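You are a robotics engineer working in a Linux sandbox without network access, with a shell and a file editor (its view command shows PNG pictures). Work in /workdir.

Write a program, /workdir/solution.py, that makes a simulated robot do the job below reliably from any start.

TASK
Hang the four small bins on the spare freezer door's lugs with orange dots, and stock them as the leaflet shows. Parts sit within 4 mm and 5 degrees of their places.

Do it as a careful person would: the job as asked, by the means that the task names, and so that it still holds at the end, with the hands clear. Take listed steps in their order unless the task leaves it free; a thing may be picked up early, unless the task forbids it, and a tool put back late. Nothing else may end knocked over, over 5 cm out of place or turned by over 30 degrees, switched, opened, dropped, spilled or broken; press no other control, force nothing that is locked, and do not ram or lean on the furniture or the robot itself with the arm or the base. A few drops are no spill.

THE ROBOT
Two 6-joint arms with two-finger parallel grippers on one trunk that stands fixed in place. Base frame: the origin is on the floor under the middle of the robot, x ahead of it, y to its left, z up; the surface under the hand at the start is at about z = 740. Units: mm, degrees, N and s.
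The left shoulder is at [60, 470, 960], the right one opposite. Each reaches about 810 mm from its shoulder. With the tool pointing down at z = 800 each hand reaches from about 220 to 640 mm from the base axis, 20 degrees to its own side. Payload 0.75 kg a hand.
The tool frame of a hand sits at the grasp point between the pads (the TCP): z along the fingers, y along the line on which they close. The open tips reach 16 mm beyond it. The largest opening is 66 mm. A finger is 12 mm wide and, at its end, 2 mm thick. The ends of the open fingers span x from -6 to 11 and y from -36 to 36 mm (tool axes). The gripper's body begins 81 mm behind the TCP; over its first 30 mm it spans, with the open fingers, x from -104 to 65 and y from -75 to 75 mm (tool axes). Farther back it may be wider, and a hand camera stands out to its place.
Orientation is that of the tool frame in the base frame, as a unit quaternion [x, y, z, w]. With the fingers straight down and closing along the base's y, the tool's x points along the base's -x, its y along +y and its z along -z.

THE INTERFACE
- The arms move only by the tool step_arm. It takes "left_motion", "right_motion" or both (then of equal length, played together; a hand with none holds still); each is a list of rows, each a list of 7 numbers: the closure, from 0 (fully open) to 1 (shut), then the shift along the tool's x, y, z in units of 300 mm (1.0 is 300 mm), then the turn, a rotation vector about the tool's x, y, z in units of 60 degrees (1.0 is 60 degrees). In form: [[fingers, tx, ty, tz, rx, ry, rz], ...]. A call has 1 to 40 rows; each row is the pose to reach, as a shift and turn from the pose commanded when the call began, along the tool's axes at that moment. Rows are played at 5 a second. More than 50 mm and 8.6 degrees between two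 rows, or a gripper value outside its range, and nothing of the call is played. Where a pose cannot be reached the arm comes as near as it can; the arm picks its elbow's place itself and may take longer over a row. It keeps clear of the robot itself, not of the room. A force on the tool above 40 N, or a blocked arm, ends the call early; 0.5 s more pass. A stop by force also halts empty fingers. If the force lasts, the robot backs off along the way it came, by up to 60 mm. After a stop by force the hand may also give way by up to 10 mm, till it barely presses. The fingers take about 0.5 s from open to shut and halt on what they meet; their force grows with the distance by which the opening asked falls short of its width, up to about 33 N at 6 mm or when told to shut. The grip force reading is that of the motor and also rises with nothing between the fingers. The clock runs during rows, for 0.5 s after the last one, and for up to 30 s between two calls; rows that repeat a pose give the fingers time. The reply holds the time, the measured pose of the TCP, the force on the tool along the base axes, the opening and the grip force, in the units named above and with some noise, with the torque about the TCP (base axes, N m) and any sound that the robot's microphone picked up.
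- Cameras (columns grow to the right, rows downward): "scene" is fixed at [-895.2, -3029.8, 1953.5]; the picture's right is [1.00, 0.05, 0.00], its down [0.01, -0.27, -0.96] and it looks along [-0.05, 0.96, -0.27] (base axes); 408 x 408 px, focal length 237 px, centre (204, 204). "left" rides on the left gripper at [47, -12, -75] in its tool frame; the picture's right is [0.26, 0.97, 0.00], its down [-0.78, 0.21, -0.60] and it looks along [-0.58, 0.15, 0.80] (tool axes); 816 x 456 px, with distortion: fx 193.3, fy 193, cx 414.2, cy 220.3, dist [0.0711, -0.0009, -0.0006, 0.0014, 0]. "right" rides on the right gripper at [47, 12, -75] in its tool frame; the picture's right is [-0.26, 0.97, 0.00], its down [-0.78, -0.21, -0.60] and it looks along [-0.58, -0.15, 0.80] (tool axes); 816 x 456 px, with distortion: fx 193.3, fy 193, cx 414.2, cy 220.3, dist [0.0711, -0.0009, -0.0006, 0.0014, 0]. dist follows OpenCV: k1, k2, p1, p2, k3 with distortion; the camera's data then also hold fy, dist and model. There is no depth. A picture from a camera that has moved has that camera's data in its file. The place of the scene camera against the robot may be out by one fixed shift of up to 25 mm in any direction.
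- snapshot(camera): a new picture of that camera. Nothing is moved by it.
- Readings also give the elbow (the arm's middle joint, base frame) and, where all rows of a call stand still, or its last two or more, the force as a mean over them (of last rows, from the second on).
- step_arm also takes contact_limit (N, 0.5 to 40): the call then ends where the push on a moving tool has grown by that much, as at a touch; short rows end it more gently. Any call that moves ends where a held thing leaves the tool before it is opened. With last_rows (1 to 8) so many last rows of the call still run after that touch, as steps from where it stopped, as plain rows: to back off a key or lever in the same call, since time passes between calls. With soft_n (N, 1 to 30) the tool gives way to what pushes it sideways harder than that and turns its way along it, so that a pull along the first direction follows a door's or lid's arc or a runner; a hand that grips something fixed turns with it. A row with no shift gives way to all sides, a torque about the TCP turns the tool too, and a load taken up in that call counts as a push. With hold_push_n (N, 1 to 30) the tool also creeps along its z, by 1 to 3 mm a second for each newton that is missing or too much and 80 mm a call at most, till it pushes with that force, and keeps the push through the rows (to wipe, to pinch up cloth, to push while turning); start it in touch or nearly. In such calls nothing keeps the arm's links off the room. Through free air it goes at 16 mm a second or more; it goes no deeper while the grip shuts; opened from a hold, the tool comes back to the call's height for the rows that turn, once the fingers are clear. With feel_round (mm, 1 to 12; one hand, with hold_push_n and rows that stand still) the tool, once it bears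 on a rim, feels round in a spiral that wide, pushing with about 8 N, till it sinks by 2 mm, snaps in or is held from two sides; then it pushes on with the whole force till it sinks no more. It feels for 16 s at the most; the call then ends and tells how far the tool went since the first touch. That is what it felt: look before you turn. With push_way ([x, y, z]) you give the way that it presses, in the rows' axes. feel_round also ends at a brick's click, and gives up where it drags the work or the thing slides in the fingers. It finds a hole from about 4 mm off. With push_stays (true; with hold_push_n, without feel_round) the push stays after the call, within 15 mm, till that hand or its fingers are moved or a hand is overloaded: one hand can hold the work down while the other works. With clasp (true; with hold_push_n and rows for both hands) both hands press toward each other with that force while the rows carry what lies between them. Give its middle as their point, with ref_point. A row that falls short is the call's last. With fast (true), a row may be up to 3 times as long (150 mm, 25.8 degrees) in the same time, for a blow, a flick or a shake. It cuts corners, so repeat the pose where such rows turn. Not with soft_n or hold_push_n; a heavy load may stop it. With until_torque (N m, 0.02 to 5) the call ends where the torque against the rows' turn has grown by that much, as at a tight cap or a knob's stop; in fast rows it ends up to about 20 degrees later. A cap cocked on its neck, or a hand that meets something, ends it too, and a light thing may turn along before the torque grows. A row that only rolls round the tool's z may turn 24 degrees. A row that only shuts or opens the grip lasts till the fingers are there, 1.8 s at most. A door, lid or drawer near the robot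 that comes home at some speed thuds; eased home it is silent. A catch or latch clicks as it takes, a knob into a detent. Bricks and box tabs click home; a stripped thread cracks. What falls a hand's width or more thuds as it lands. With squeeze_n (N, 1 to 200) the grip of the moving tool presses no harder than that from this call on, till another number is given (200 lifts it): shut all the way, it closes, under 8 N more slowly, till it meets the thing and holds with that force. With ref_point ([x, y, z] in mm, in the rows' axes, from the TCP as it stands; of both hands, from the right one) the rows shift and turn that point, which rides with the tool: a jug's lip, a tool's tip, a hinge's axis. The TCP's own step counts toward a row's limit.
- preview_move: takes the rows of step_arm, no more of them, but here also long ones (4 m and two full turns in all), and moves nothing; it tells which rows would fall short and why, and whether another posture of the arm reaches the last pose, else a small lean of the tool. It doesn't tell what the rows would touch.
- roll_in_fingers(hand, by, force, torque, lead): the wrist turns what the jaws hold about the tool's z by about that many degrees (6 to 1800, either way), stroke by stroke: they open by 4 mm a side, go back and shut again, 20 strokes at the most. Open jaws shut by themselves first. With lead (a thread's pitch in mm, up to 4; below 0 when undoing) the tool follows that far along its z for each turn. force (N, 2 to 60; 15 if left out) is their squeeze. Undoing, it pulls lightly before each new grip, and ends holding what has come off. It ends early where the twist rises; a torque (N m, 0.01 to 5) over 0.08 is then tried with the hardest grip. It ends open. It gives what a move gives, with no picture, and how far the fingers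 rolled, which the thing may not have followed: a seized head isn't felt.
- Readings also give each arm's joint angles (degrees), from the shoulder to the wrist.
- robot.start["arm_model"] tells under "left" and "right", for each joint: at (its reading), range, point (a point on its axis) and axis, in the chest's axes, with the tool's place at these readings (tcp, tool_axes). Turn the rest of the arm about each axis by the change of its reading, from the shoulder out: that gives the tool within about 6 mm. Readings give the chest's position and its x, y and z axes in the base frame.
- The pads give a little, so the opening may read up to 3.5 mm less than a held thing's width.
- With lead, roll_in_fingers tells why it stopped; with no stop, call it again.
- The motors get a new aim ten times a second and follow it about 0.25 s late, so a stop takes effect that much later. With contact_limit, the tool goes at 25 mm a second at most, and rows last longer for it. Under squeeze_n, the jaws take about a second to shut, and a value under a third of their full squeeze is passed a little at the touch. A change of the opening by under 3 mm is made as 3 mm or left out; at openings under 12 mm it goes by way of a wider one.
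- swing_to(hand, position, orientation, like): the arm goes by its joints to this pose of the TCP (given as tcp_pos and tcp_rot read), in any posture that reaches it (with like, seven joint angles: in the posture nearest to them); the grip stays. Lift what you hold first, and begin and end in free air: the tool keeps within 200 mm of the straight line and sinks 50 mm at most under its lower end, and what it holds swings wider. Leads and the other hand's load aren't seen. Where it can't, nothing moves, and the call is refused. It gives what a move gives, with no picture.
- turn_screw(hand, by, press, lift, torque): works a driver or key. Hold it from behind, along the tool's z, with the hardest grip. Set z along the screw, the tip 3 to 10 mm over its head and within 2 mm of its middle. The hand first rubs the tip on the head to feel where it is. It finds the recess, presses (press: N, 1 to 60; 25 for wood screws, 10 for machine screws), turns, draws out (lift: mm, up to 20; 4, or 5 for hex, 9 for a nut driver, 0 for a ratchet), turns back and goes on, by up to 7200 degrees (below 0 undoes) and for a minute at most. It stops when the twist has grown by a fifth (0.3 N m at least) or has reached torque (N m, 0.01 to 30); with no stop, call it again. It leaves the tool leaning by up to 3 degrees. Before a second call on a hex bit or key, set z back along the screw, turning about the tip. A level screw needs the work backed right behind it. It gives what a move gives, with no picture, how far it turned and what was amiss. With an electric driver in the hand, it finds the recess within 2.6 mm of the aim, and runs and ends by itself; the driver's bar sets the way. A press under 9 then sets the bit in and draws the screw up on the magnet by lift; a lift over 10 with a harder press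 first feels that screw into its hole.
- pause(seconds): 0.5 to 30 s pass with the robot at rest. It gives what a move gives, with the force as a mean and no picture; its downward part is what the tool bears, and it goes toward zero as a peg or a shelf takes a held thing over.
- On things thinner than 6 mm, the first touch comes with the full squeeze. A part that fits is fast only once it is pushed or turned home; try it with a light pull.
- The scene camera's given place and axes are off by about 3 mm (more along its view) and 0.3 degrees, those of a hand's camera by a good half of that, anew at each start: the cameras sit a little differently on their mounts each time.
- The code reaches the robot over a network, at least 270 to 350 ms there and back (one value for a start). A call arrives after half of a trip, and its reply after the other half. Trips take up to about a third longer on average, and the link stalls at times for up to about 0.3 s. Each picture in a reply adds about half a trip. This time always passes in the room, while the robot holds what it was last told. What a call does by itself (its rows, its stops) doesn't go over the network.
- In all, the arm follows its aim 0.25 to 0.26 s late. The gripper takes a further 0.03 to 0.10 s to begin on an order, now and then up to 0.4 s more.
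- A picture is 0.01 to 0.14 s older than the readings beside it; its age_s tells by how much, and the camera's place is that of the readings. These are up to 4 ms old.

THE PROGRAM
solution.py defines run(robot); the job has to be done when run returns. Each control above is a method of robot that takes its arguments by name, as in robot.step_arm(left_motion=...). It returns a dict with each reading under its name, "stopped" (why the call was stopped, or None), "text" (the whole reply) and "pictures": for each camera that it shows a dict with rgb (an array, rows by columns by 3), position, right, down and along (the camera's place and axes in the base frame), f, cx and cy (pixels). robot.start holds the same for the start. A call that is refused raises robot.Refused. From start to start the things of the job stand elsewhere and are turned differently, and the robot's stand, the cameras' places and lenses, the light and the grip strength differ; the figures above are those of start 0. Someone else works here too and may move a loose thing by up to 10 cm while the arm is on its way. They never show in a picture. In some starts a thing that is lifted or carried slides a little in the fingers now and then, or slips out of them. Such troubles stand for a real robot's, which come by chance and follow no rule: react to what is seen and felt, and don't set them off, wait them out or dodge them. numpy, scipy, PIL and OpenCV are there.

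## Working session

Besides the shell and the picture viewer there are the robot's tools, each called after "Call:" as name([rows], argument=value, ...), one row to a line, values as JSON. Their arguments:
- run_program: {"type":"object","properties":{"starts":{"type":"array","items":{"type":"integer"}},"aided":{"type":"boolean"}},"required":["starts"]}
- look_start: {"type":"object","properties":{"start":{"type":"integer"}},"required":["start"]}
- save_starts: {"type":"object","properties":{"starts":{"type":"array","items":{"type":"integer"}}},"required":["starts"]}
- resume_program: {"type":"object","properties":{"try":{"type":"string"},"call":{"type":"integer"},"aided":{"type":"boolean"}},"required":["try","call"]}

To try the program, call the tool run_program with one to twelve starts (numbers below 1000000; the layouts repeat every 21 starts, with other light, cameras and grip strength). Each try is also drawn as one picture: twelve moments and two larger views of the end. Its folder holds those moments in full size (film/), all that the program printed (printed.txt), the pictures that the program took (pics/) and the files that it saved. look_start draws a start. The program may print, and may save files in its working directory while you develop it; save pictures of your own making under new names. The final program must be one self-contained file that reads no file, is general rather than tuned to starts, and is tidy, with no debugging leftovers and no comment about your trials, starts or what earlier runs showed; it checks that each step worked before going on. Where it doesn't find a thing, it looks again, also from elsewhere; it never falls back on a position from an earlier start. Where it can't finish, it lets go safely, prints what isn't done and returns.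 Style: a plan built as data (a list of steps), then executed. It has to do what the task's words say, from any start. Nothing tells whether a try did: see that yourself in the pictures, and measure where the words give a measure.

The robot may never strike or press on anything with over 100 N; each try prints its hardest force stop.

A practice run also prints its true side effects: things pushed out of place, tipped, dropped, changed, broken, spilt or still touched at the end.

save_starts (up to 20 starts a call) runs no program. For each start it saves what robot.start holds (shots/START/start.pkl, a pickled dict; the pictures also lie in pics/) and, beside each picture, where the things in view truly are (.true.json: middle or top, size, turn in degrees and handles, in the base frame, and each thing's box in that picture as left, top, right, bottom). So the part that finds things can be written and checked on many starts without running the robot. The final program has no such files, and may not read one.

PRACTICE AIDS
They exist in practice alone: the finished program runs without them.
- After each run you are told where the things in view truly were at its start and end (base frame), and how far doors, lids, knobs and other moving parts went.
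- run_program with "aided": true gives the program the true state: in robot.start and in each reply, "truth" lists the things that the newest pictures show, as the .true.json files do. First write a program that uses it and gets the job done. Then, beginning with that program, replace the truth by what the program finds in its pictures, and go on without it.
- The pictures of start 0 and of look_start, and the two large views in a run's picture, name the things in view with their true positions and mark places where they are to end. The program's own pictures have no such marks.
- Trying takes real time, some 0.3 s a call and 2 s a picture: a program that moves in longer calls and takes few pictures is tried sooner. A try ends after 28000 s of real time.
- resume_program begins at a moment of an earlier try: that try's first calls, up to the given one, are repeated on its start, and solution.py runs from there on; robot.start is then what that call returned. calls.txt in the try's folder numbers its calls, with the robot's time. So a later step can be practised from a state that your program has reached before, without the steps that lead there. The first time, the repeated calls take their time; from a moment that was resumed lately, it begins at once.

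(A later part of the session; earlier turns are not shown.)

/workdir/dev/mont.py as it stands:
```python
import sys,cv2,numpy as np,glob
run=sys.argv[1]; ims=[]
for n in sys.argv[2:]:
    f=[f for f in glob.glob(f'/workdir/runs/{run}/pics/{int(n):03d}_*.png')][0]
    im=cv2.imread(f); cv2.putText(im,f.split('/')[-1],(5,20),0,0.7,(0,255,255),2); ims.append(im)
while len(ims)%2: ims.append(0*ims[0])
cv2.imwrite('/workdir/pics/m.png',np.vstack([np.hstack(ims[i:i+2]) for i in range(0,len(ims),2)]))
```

View /workdir/pics/m.png

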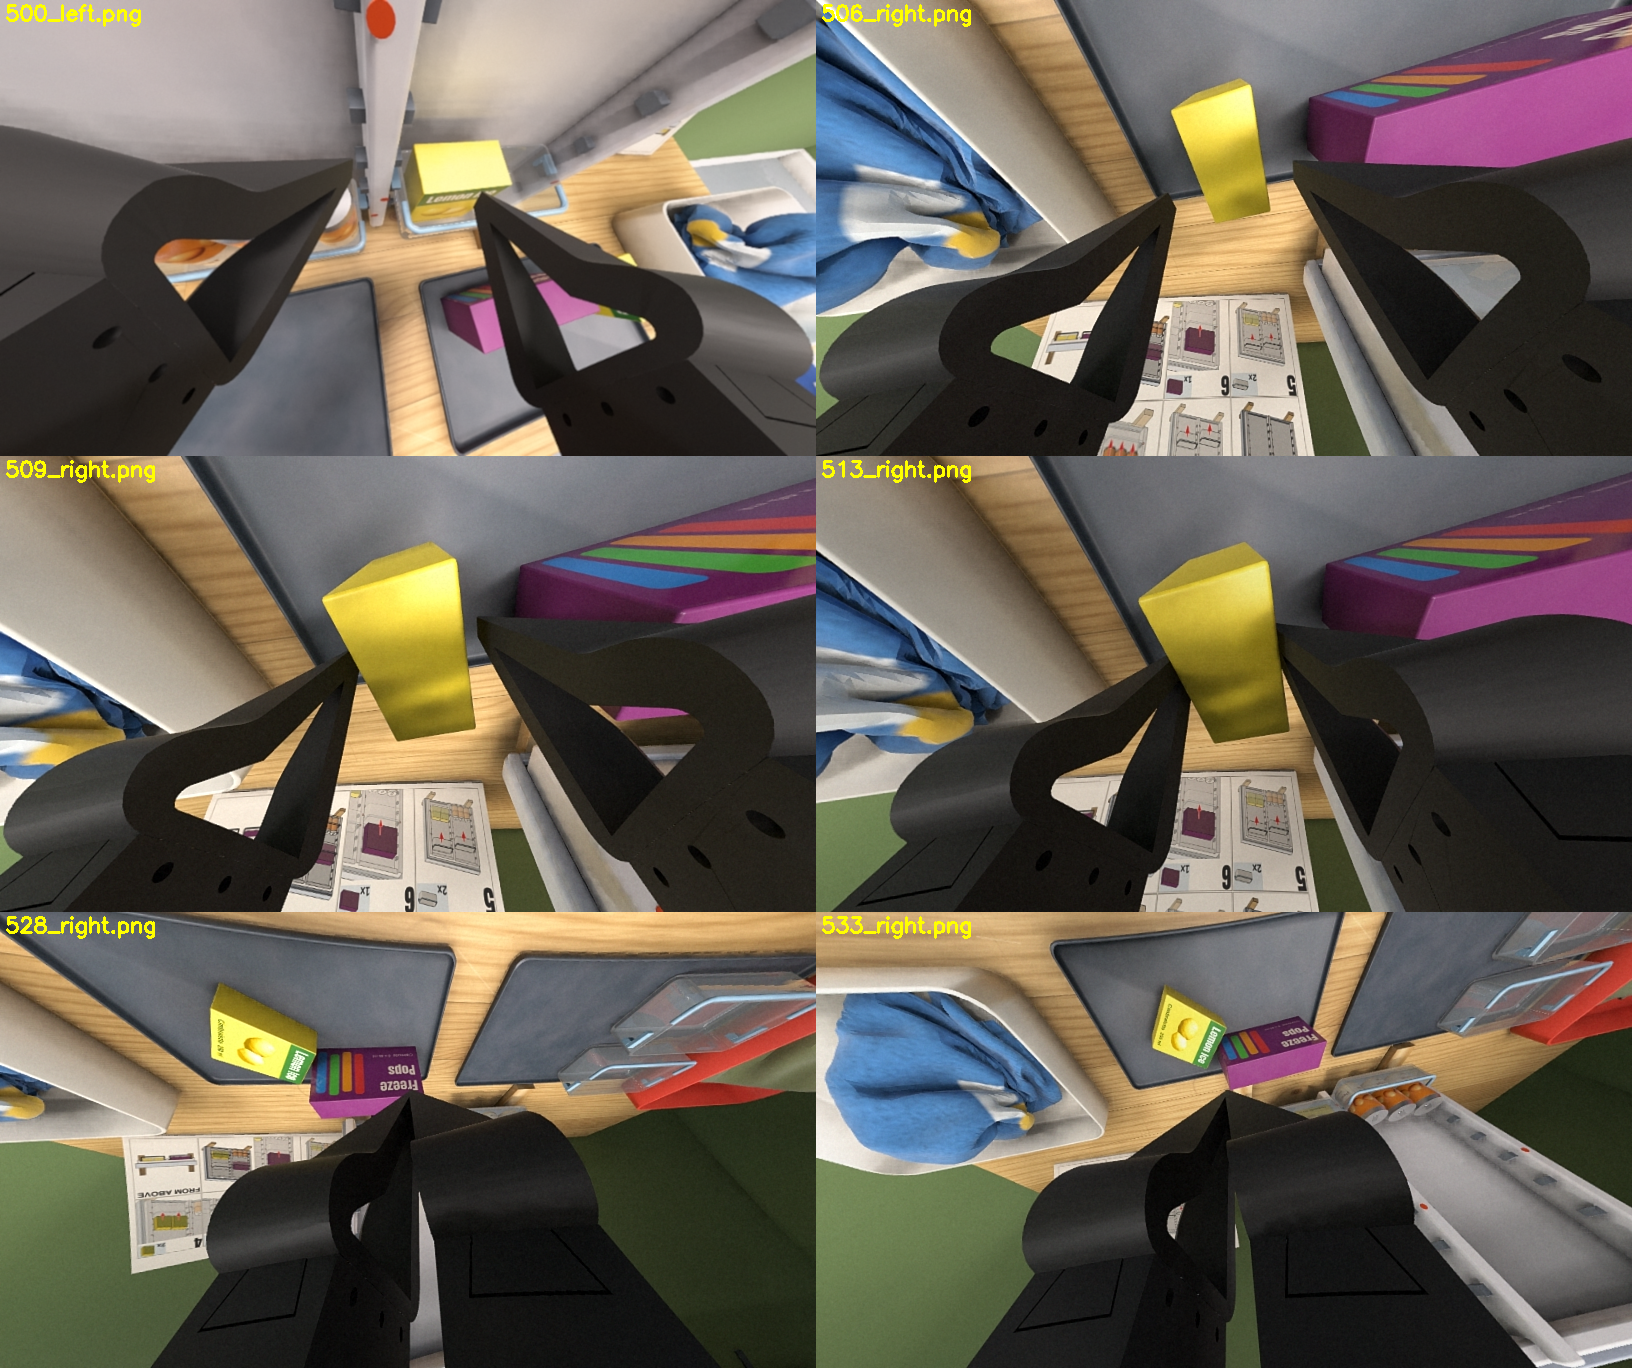

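```bash
cd /workdir; for s in 63 65 73 74 66; do echo "== $s"; ls runs/058_start$s/pics | grep png | sed 's/_left.png/L/; s/_right.png/R/' | tr '\n' ' ' | cut -c1-1500; echo; grep swing runs/058_start$s/calls.txt | tr '\n' ';'; echo; done; sed -n 1,30p solution.py; grep -n -i "trial\|practice\|start [0-9]\|earlier run\|TODO\|print(" solution.py
```

```text
== 63
000L 000R 000_scene.png 005L 008L 010L 013L 016L 018L 021L 024L 027L 029L 032L 034L 041R 044R 046R 049R 051R 054R 056R 059R 061R 064R 066R 069R 071R 077L 083L 085L 089L 096L 101L 110L 114L 118L 121L 124L 129L 133L 146L 151L 153L 159L 162L 167L 173L 176L 181L 194L 199L 201L 206L 210L 214L 223L 226L 230L 232L 235L 238L 242L 247L 250L 255L 264L 266L 277L 280L 284R 287R 294R 297R 306R 311L 314L 322L 325L 330L 337L 339L 349L 353L 358L 361L 365L 373L 375L 377L 379L 381L 383L 385L 389L 394L 403L 405L 407L 409L 411L 415L 421R 424R 429R 433R 438R 444R 449R 454R 457R 468R 471R 475R 481R 483R 486R 488R 490R 494R 498R 505R 507R 509R 512R 514R 516R 520R 525L 529L 532L 534L 538R 540R 542R 544R 548L 552L 555L 558L 563L 566L 573L 576L 581L 584L 587L 594L 598L 600L 604L 606L 609L 616L 621L 628L 631L 633L 642L 646L 654L 660L 663L 

1 0.9 s swing_to;28 64.9 s swing_to;
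== 65
000L 000R 000_scene.png 005L 008L 010L 013L 016L 018L 021L 024L 026L 029L 032L 034L 041R 044R 046R 049R 051R 054R 056R 059R 061R 064R 066R 069R 071R 074R 076R 079R 081R 084R 086R 089R 091R 093R 099L 103L 106L 109L 116L 121L 130L 134L 138L 141L 144L 150L 153L 162L 167L 169L 175L 178L 183L 188L 192L 196L 198L 201L 204L 206L 210L 214L 216L 220L 226L 228L 233L 237L 241L 243L 245L 250R 254R 264R 267R 273R 279L 281L 289L 292L 304L 314L 317L 322R 325R 330R 333R 340R 345L 347L 352L 355L 357L 364L 375L 378L 382R 384R 391R 395R 398R 415R 420L 422L 425L 429R 431R 433R 435R 438R 440R 444R 447R 453R 458L 461L 469L 472L 479L 483L 491L 495L 497L 499L 503R 505R 507R 510R 514L 517L 520L 523L 528L 534L 536L 540L 544L 549L 552L 555L 563L 565L 568L 574L 577L 580L 582L 585L 592L 596L 603L 606L 611L 613L 616L 624L 628L 630L 634L 636L 639L 646L 652L 660L 663L 666L 671L 674L 678L 682L 685L 690L 704L 

1 0.9 s swing_to;28 63.4 s swing_to;
== 73
000L 000R 000_scene.png 005L 008L 010L 013L 016L 018L 021L 024L 027L 029L 032L 035L 042R 045R 047R 050R 052R 056R 058R 061R 063R 066R 068R 071R 073R 079L 082L 085L 088L 094L 100L 111L 115L 119L 122L 125L 132L 136L 140L 142L 146L 154L 157L 165L 170L 172L 176L 180L 185L 194L 197L 202L 217L 222L 224L 228L 231L 238L 243L 247L 251L 253L 255L 260R 263R 273R 276R 282R 288L 290L 294L 298L 303L 307L 311L 322L 325L 329L 336L 338L 340L 344L 350R 353R 357R 360R 367R 372L 375L 381L 384L 390L 397L 399L 405L 408L 413L 415L 424L 428L 438L 440L 450L 454L 458L 465L 467L 469L 471L 475L 480R 482R 486R 489R 495R 501L 504L 510L 513L 518L 529L 532L 535L 537L 544L 546L 549L 557L 560L 564L 566L 568L 572R 575R 577R 579R 583L 587L 589L 592L 597L 600L 610L 613L 618L 620L 623L 625L 627L 633L 637L 643L 645L 648L 654L 658L 669L 673L 676L 685L 688L 694L 701L 704L 709L 725L 

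1 1.0 s swing_to;28 65.9 s swing_to;
== 74
000L 000R 000_scene.png 005L 008L 010L 013L 016L 018L 021L 024L 027L 029L 032L 035L 042R 045R 047R 050R 052R 056R 058R 061R 063R 066R 068R 071R 073R 079L 091L 093L 097L 104L 109L 119L 123L 128L 130L 132L 136R 138R 141R 143R 148L 154L 156L 160L 166L 171L 173L 178L 180L 184L 190L 193L 201L 204L 206L 211L 214L 218L 226L 229L 235L 241L 243L 248L 252L 254L 260L 263L 267L 272L 275L 280L 283L 288L 290L 292L 297L 307L 309L 313L 317L 319L 323L 326L 335L 340L 343L 348R 350R 355R 358R 364R 370L 373L 376L 379L 387L 397L 400L 411L 413L 420L 423L 427L 434L 436L 438L 440L 442L 444L 446L 450L 455R 457R 463R 466R 471R 482R 485R 492R 496R 504R 511R 516L 518L 520L 525R 527R 529R 531R 534R 536R 542R 545R 552R 558R 561R 571R 573R 579R 583R 594R 603R 608L 610L 612L 616R 618R 620R 622R 625R 627R 631R 635R 646R 652R 655R 659R 666R 669R 671R 673R 675R 677R 681R 685R 693R 695R 697R 699R 701R 705R 711L 715L 717L 720L 726L 729L 732L 734L 737L 741L 746L 755L 758L 761L 763L 766L 773L 777L 779L 784L 786L 789L 793L 800L 809L 812L 815L 819L 823L 830L 839L 842L 846L 861L 

1 0.9 s swing_to;28 65.9 s swing_to;
== 66
000L 000R 000_scene.png 005L 008L 010L 013L 016L 018L 021L 024L 027L 029L 032L 034L 041R 044R 046R 049R 051R 055R 057R 060R 062R 065R 067R 070R 072R 078L 084L 086L 090L 095L 099L 115L 118L 123L 125L 129L 135L 138L 146L 151L 155L 162L 166L 234L 245L 249L 252L 254L 257R 259R 261R 263R 268L 270L 275L 279L 284L 291L 295L 298L 300L 307L 311L 315L 319L 321L 325L 329L 333L 335L 337L 340L 342L 348L 351L 356L 361L 364L 368R 370R 373R 377R 383R 388L 390L 400L 402L 404L 408R 410R 412R 415R 419L 421L 425L 428L 433L 439L 442L 446L 458L 460L 462L 464L 466L 468L 470L 472L 476L 481L 488L 490L 492L 494L 496L 500L 506R 509R 513R 521L 523L 525L 528R 531R 533R 535R 538L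 540L 542L 545R 547R 549R 551R 555L 557L 559L 562R 564R 566R 568R 572L 574L 576L 579R 581R 583R 585R 588L 590L 592L 596R 598R 600R 602R 605L 607L 609L 612R 614R 616R 618R 622L 624L 626L 629R 631R 633R 635R 638L 640L 642L 645R 647R 650R 652R 655L 657L 659L 662R 664R 666R 668R 672L 674L 676L 679R 681R 683R 685R 688L 690L 692L 695R 697R 699R 701R 705L 707L 709L 712R 714R 716R 718R 721L 723L 725L 728R 731R 733R 735R 738L 740L 742L 745R 747R 749R 751R 754L 756L 758L 761R 764R 766R 768R 771L 773L 775L 778R 780R 782R 784R 787L 789L 791L 795R 797R 799R 801R 804L 806L 808L 811R 813R 815R 817R 

1 0.9 s swing_to;28 64.4 s swing_to;346 873.9 s swing_to;461 1153.3 s swing_to;
"""Hang four bins on the dotted lugs of a freezer door, and stock them as the leaflet shows.

The hand cameras calibrate both arms on the door's orange dots, and find the loose things by laying their
outlines on the pictures. Each step of PLAN (at the end) is then worked on until a look shows that it is done.
"""
import collections
import contextlib
import copy
import functools
import itertools
import weakref

import cv2
import numpy as np
from scipy.optimize import least_squares
from scipy.sparse.csgraph import dijkstra
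from scipy.spatial import ConvexHull
from scipy.spatial.transform import Rotation

inv = np.linalg.inv
norm = np.linalg.norm
UP = np.array([0.0, 0, 1])


class Trouble(Exception):
    """A step did not work."""


# ---------------------------------------------------------------- geometry

1834:                print(f"To {step.words}: {trouble}.")
1878:        print(f"Giving up: {trouble}.")
1881:    print("Not done: " + "; ".join(undone) + "." if undone else "All bins are hung and stocked.")
```

```bash
cd /workdir/dev; python3 mont.py 058_start63 525 529 532 ; cp ../pics/m.png ../pics/a.png; python3 mont.py 058_start73 557 560 564; cp ../pics/m.png ../pics/b.png; python3 mont.py 058_start74 123 128 130;  cp ../pics/m.png ../pics/c.png; python3 mont.py 058_start65 398 415 429; cp ../pics/m.png ../pics/d.png; python3 - <<'E'
import cv2,numpy as np
a=[cv2.resize(cv2.imread(f'/workdir/pics/{n}.png'),None,fx=0.55,fy=0.55,interpolation=cv2.INTER_AREA) for n in 'abcd']
cv2.imwrite('/workdir/pics/m2.png',np.vstack([np.hstack(a[:2]),np.hstack(a[2:])]))
E
python3 mont.py 058_start66 155 162 166 234 245 249; sed -n 112,135p ../runs/058_start66/calls.txt | tr '\n' ';'
```

```text
112 272.0 s step_arm;113 275.6 s step_arm;114 277.4 s step_arm;115 279.6 s step_arm;116 283.2 s step_arm;117 283.6 s snapshot;118 288.2 s step_arm;119 297.3 s step_arm;120 298.5 s step_arm;121 298.9 s snapshot;122 300.9 s step_arm;123 304.1 s step_arm;124 304.4 s snapshot;125 306.5 s step_arm;126 308.3 s step_arm;127 310.5 s step_arm;128 312.3 s step_arm;129 315.2 s step_arm;130 318.6 s step_arm;131 319.0 s snapshot;132 321.4 s step_arm;133 323.7 s step_arm;134 324.0 s snapshot;135 327.4 s step_arm;
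```

View /workdir/pics/m2.png

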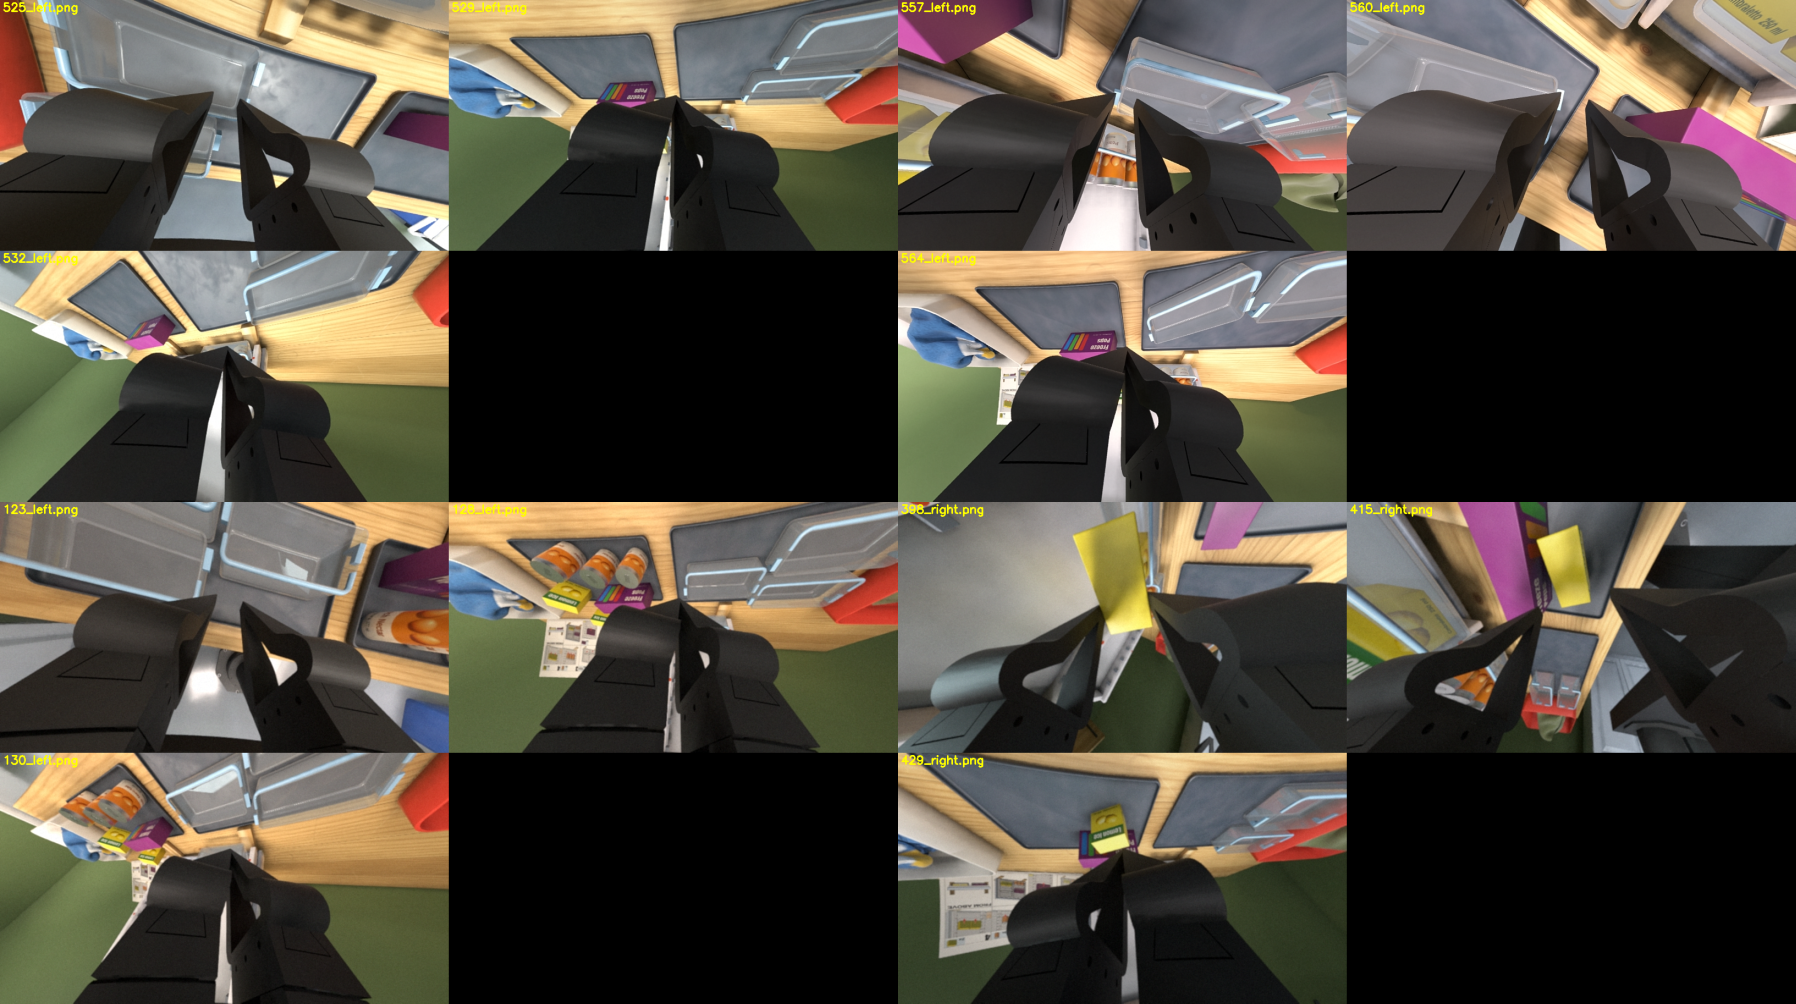

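View /workdir/pics/m.png

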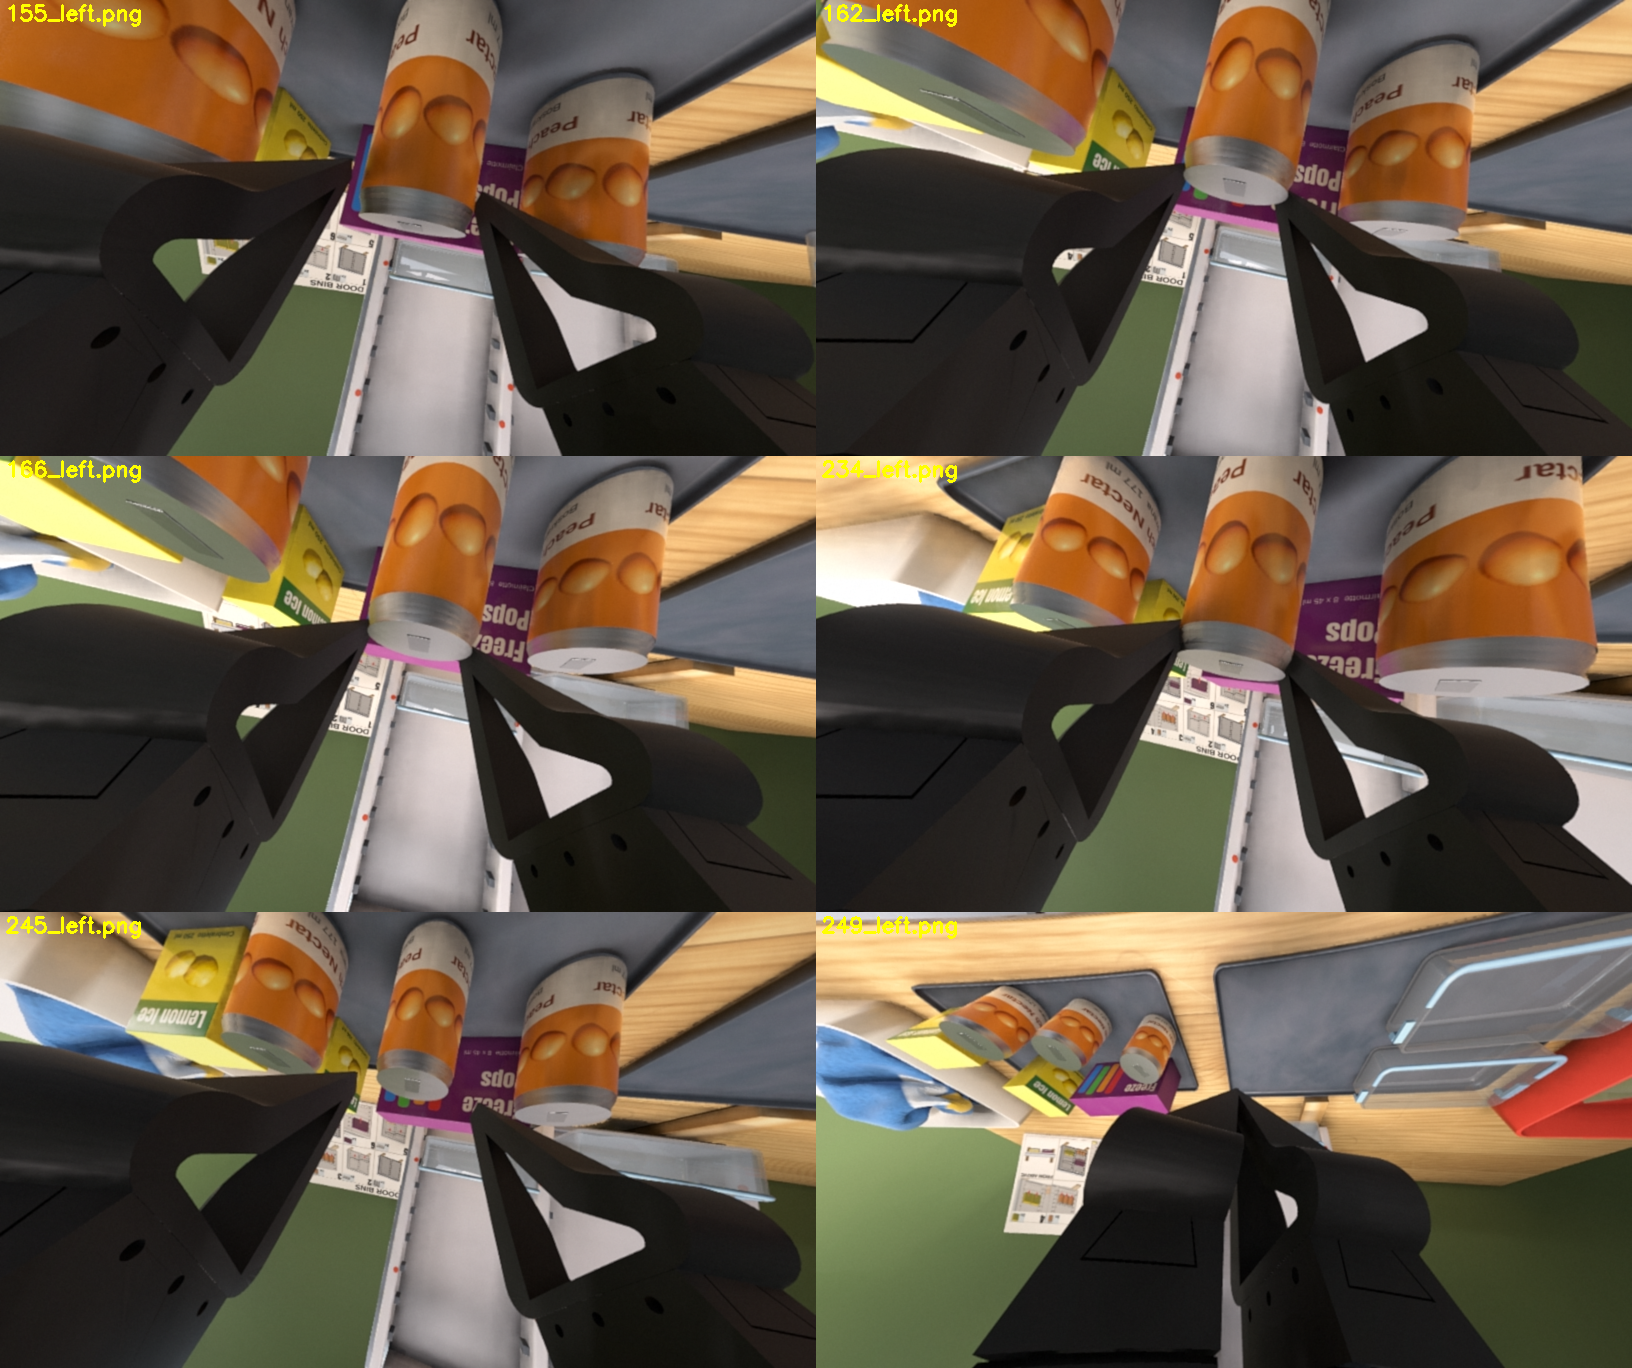

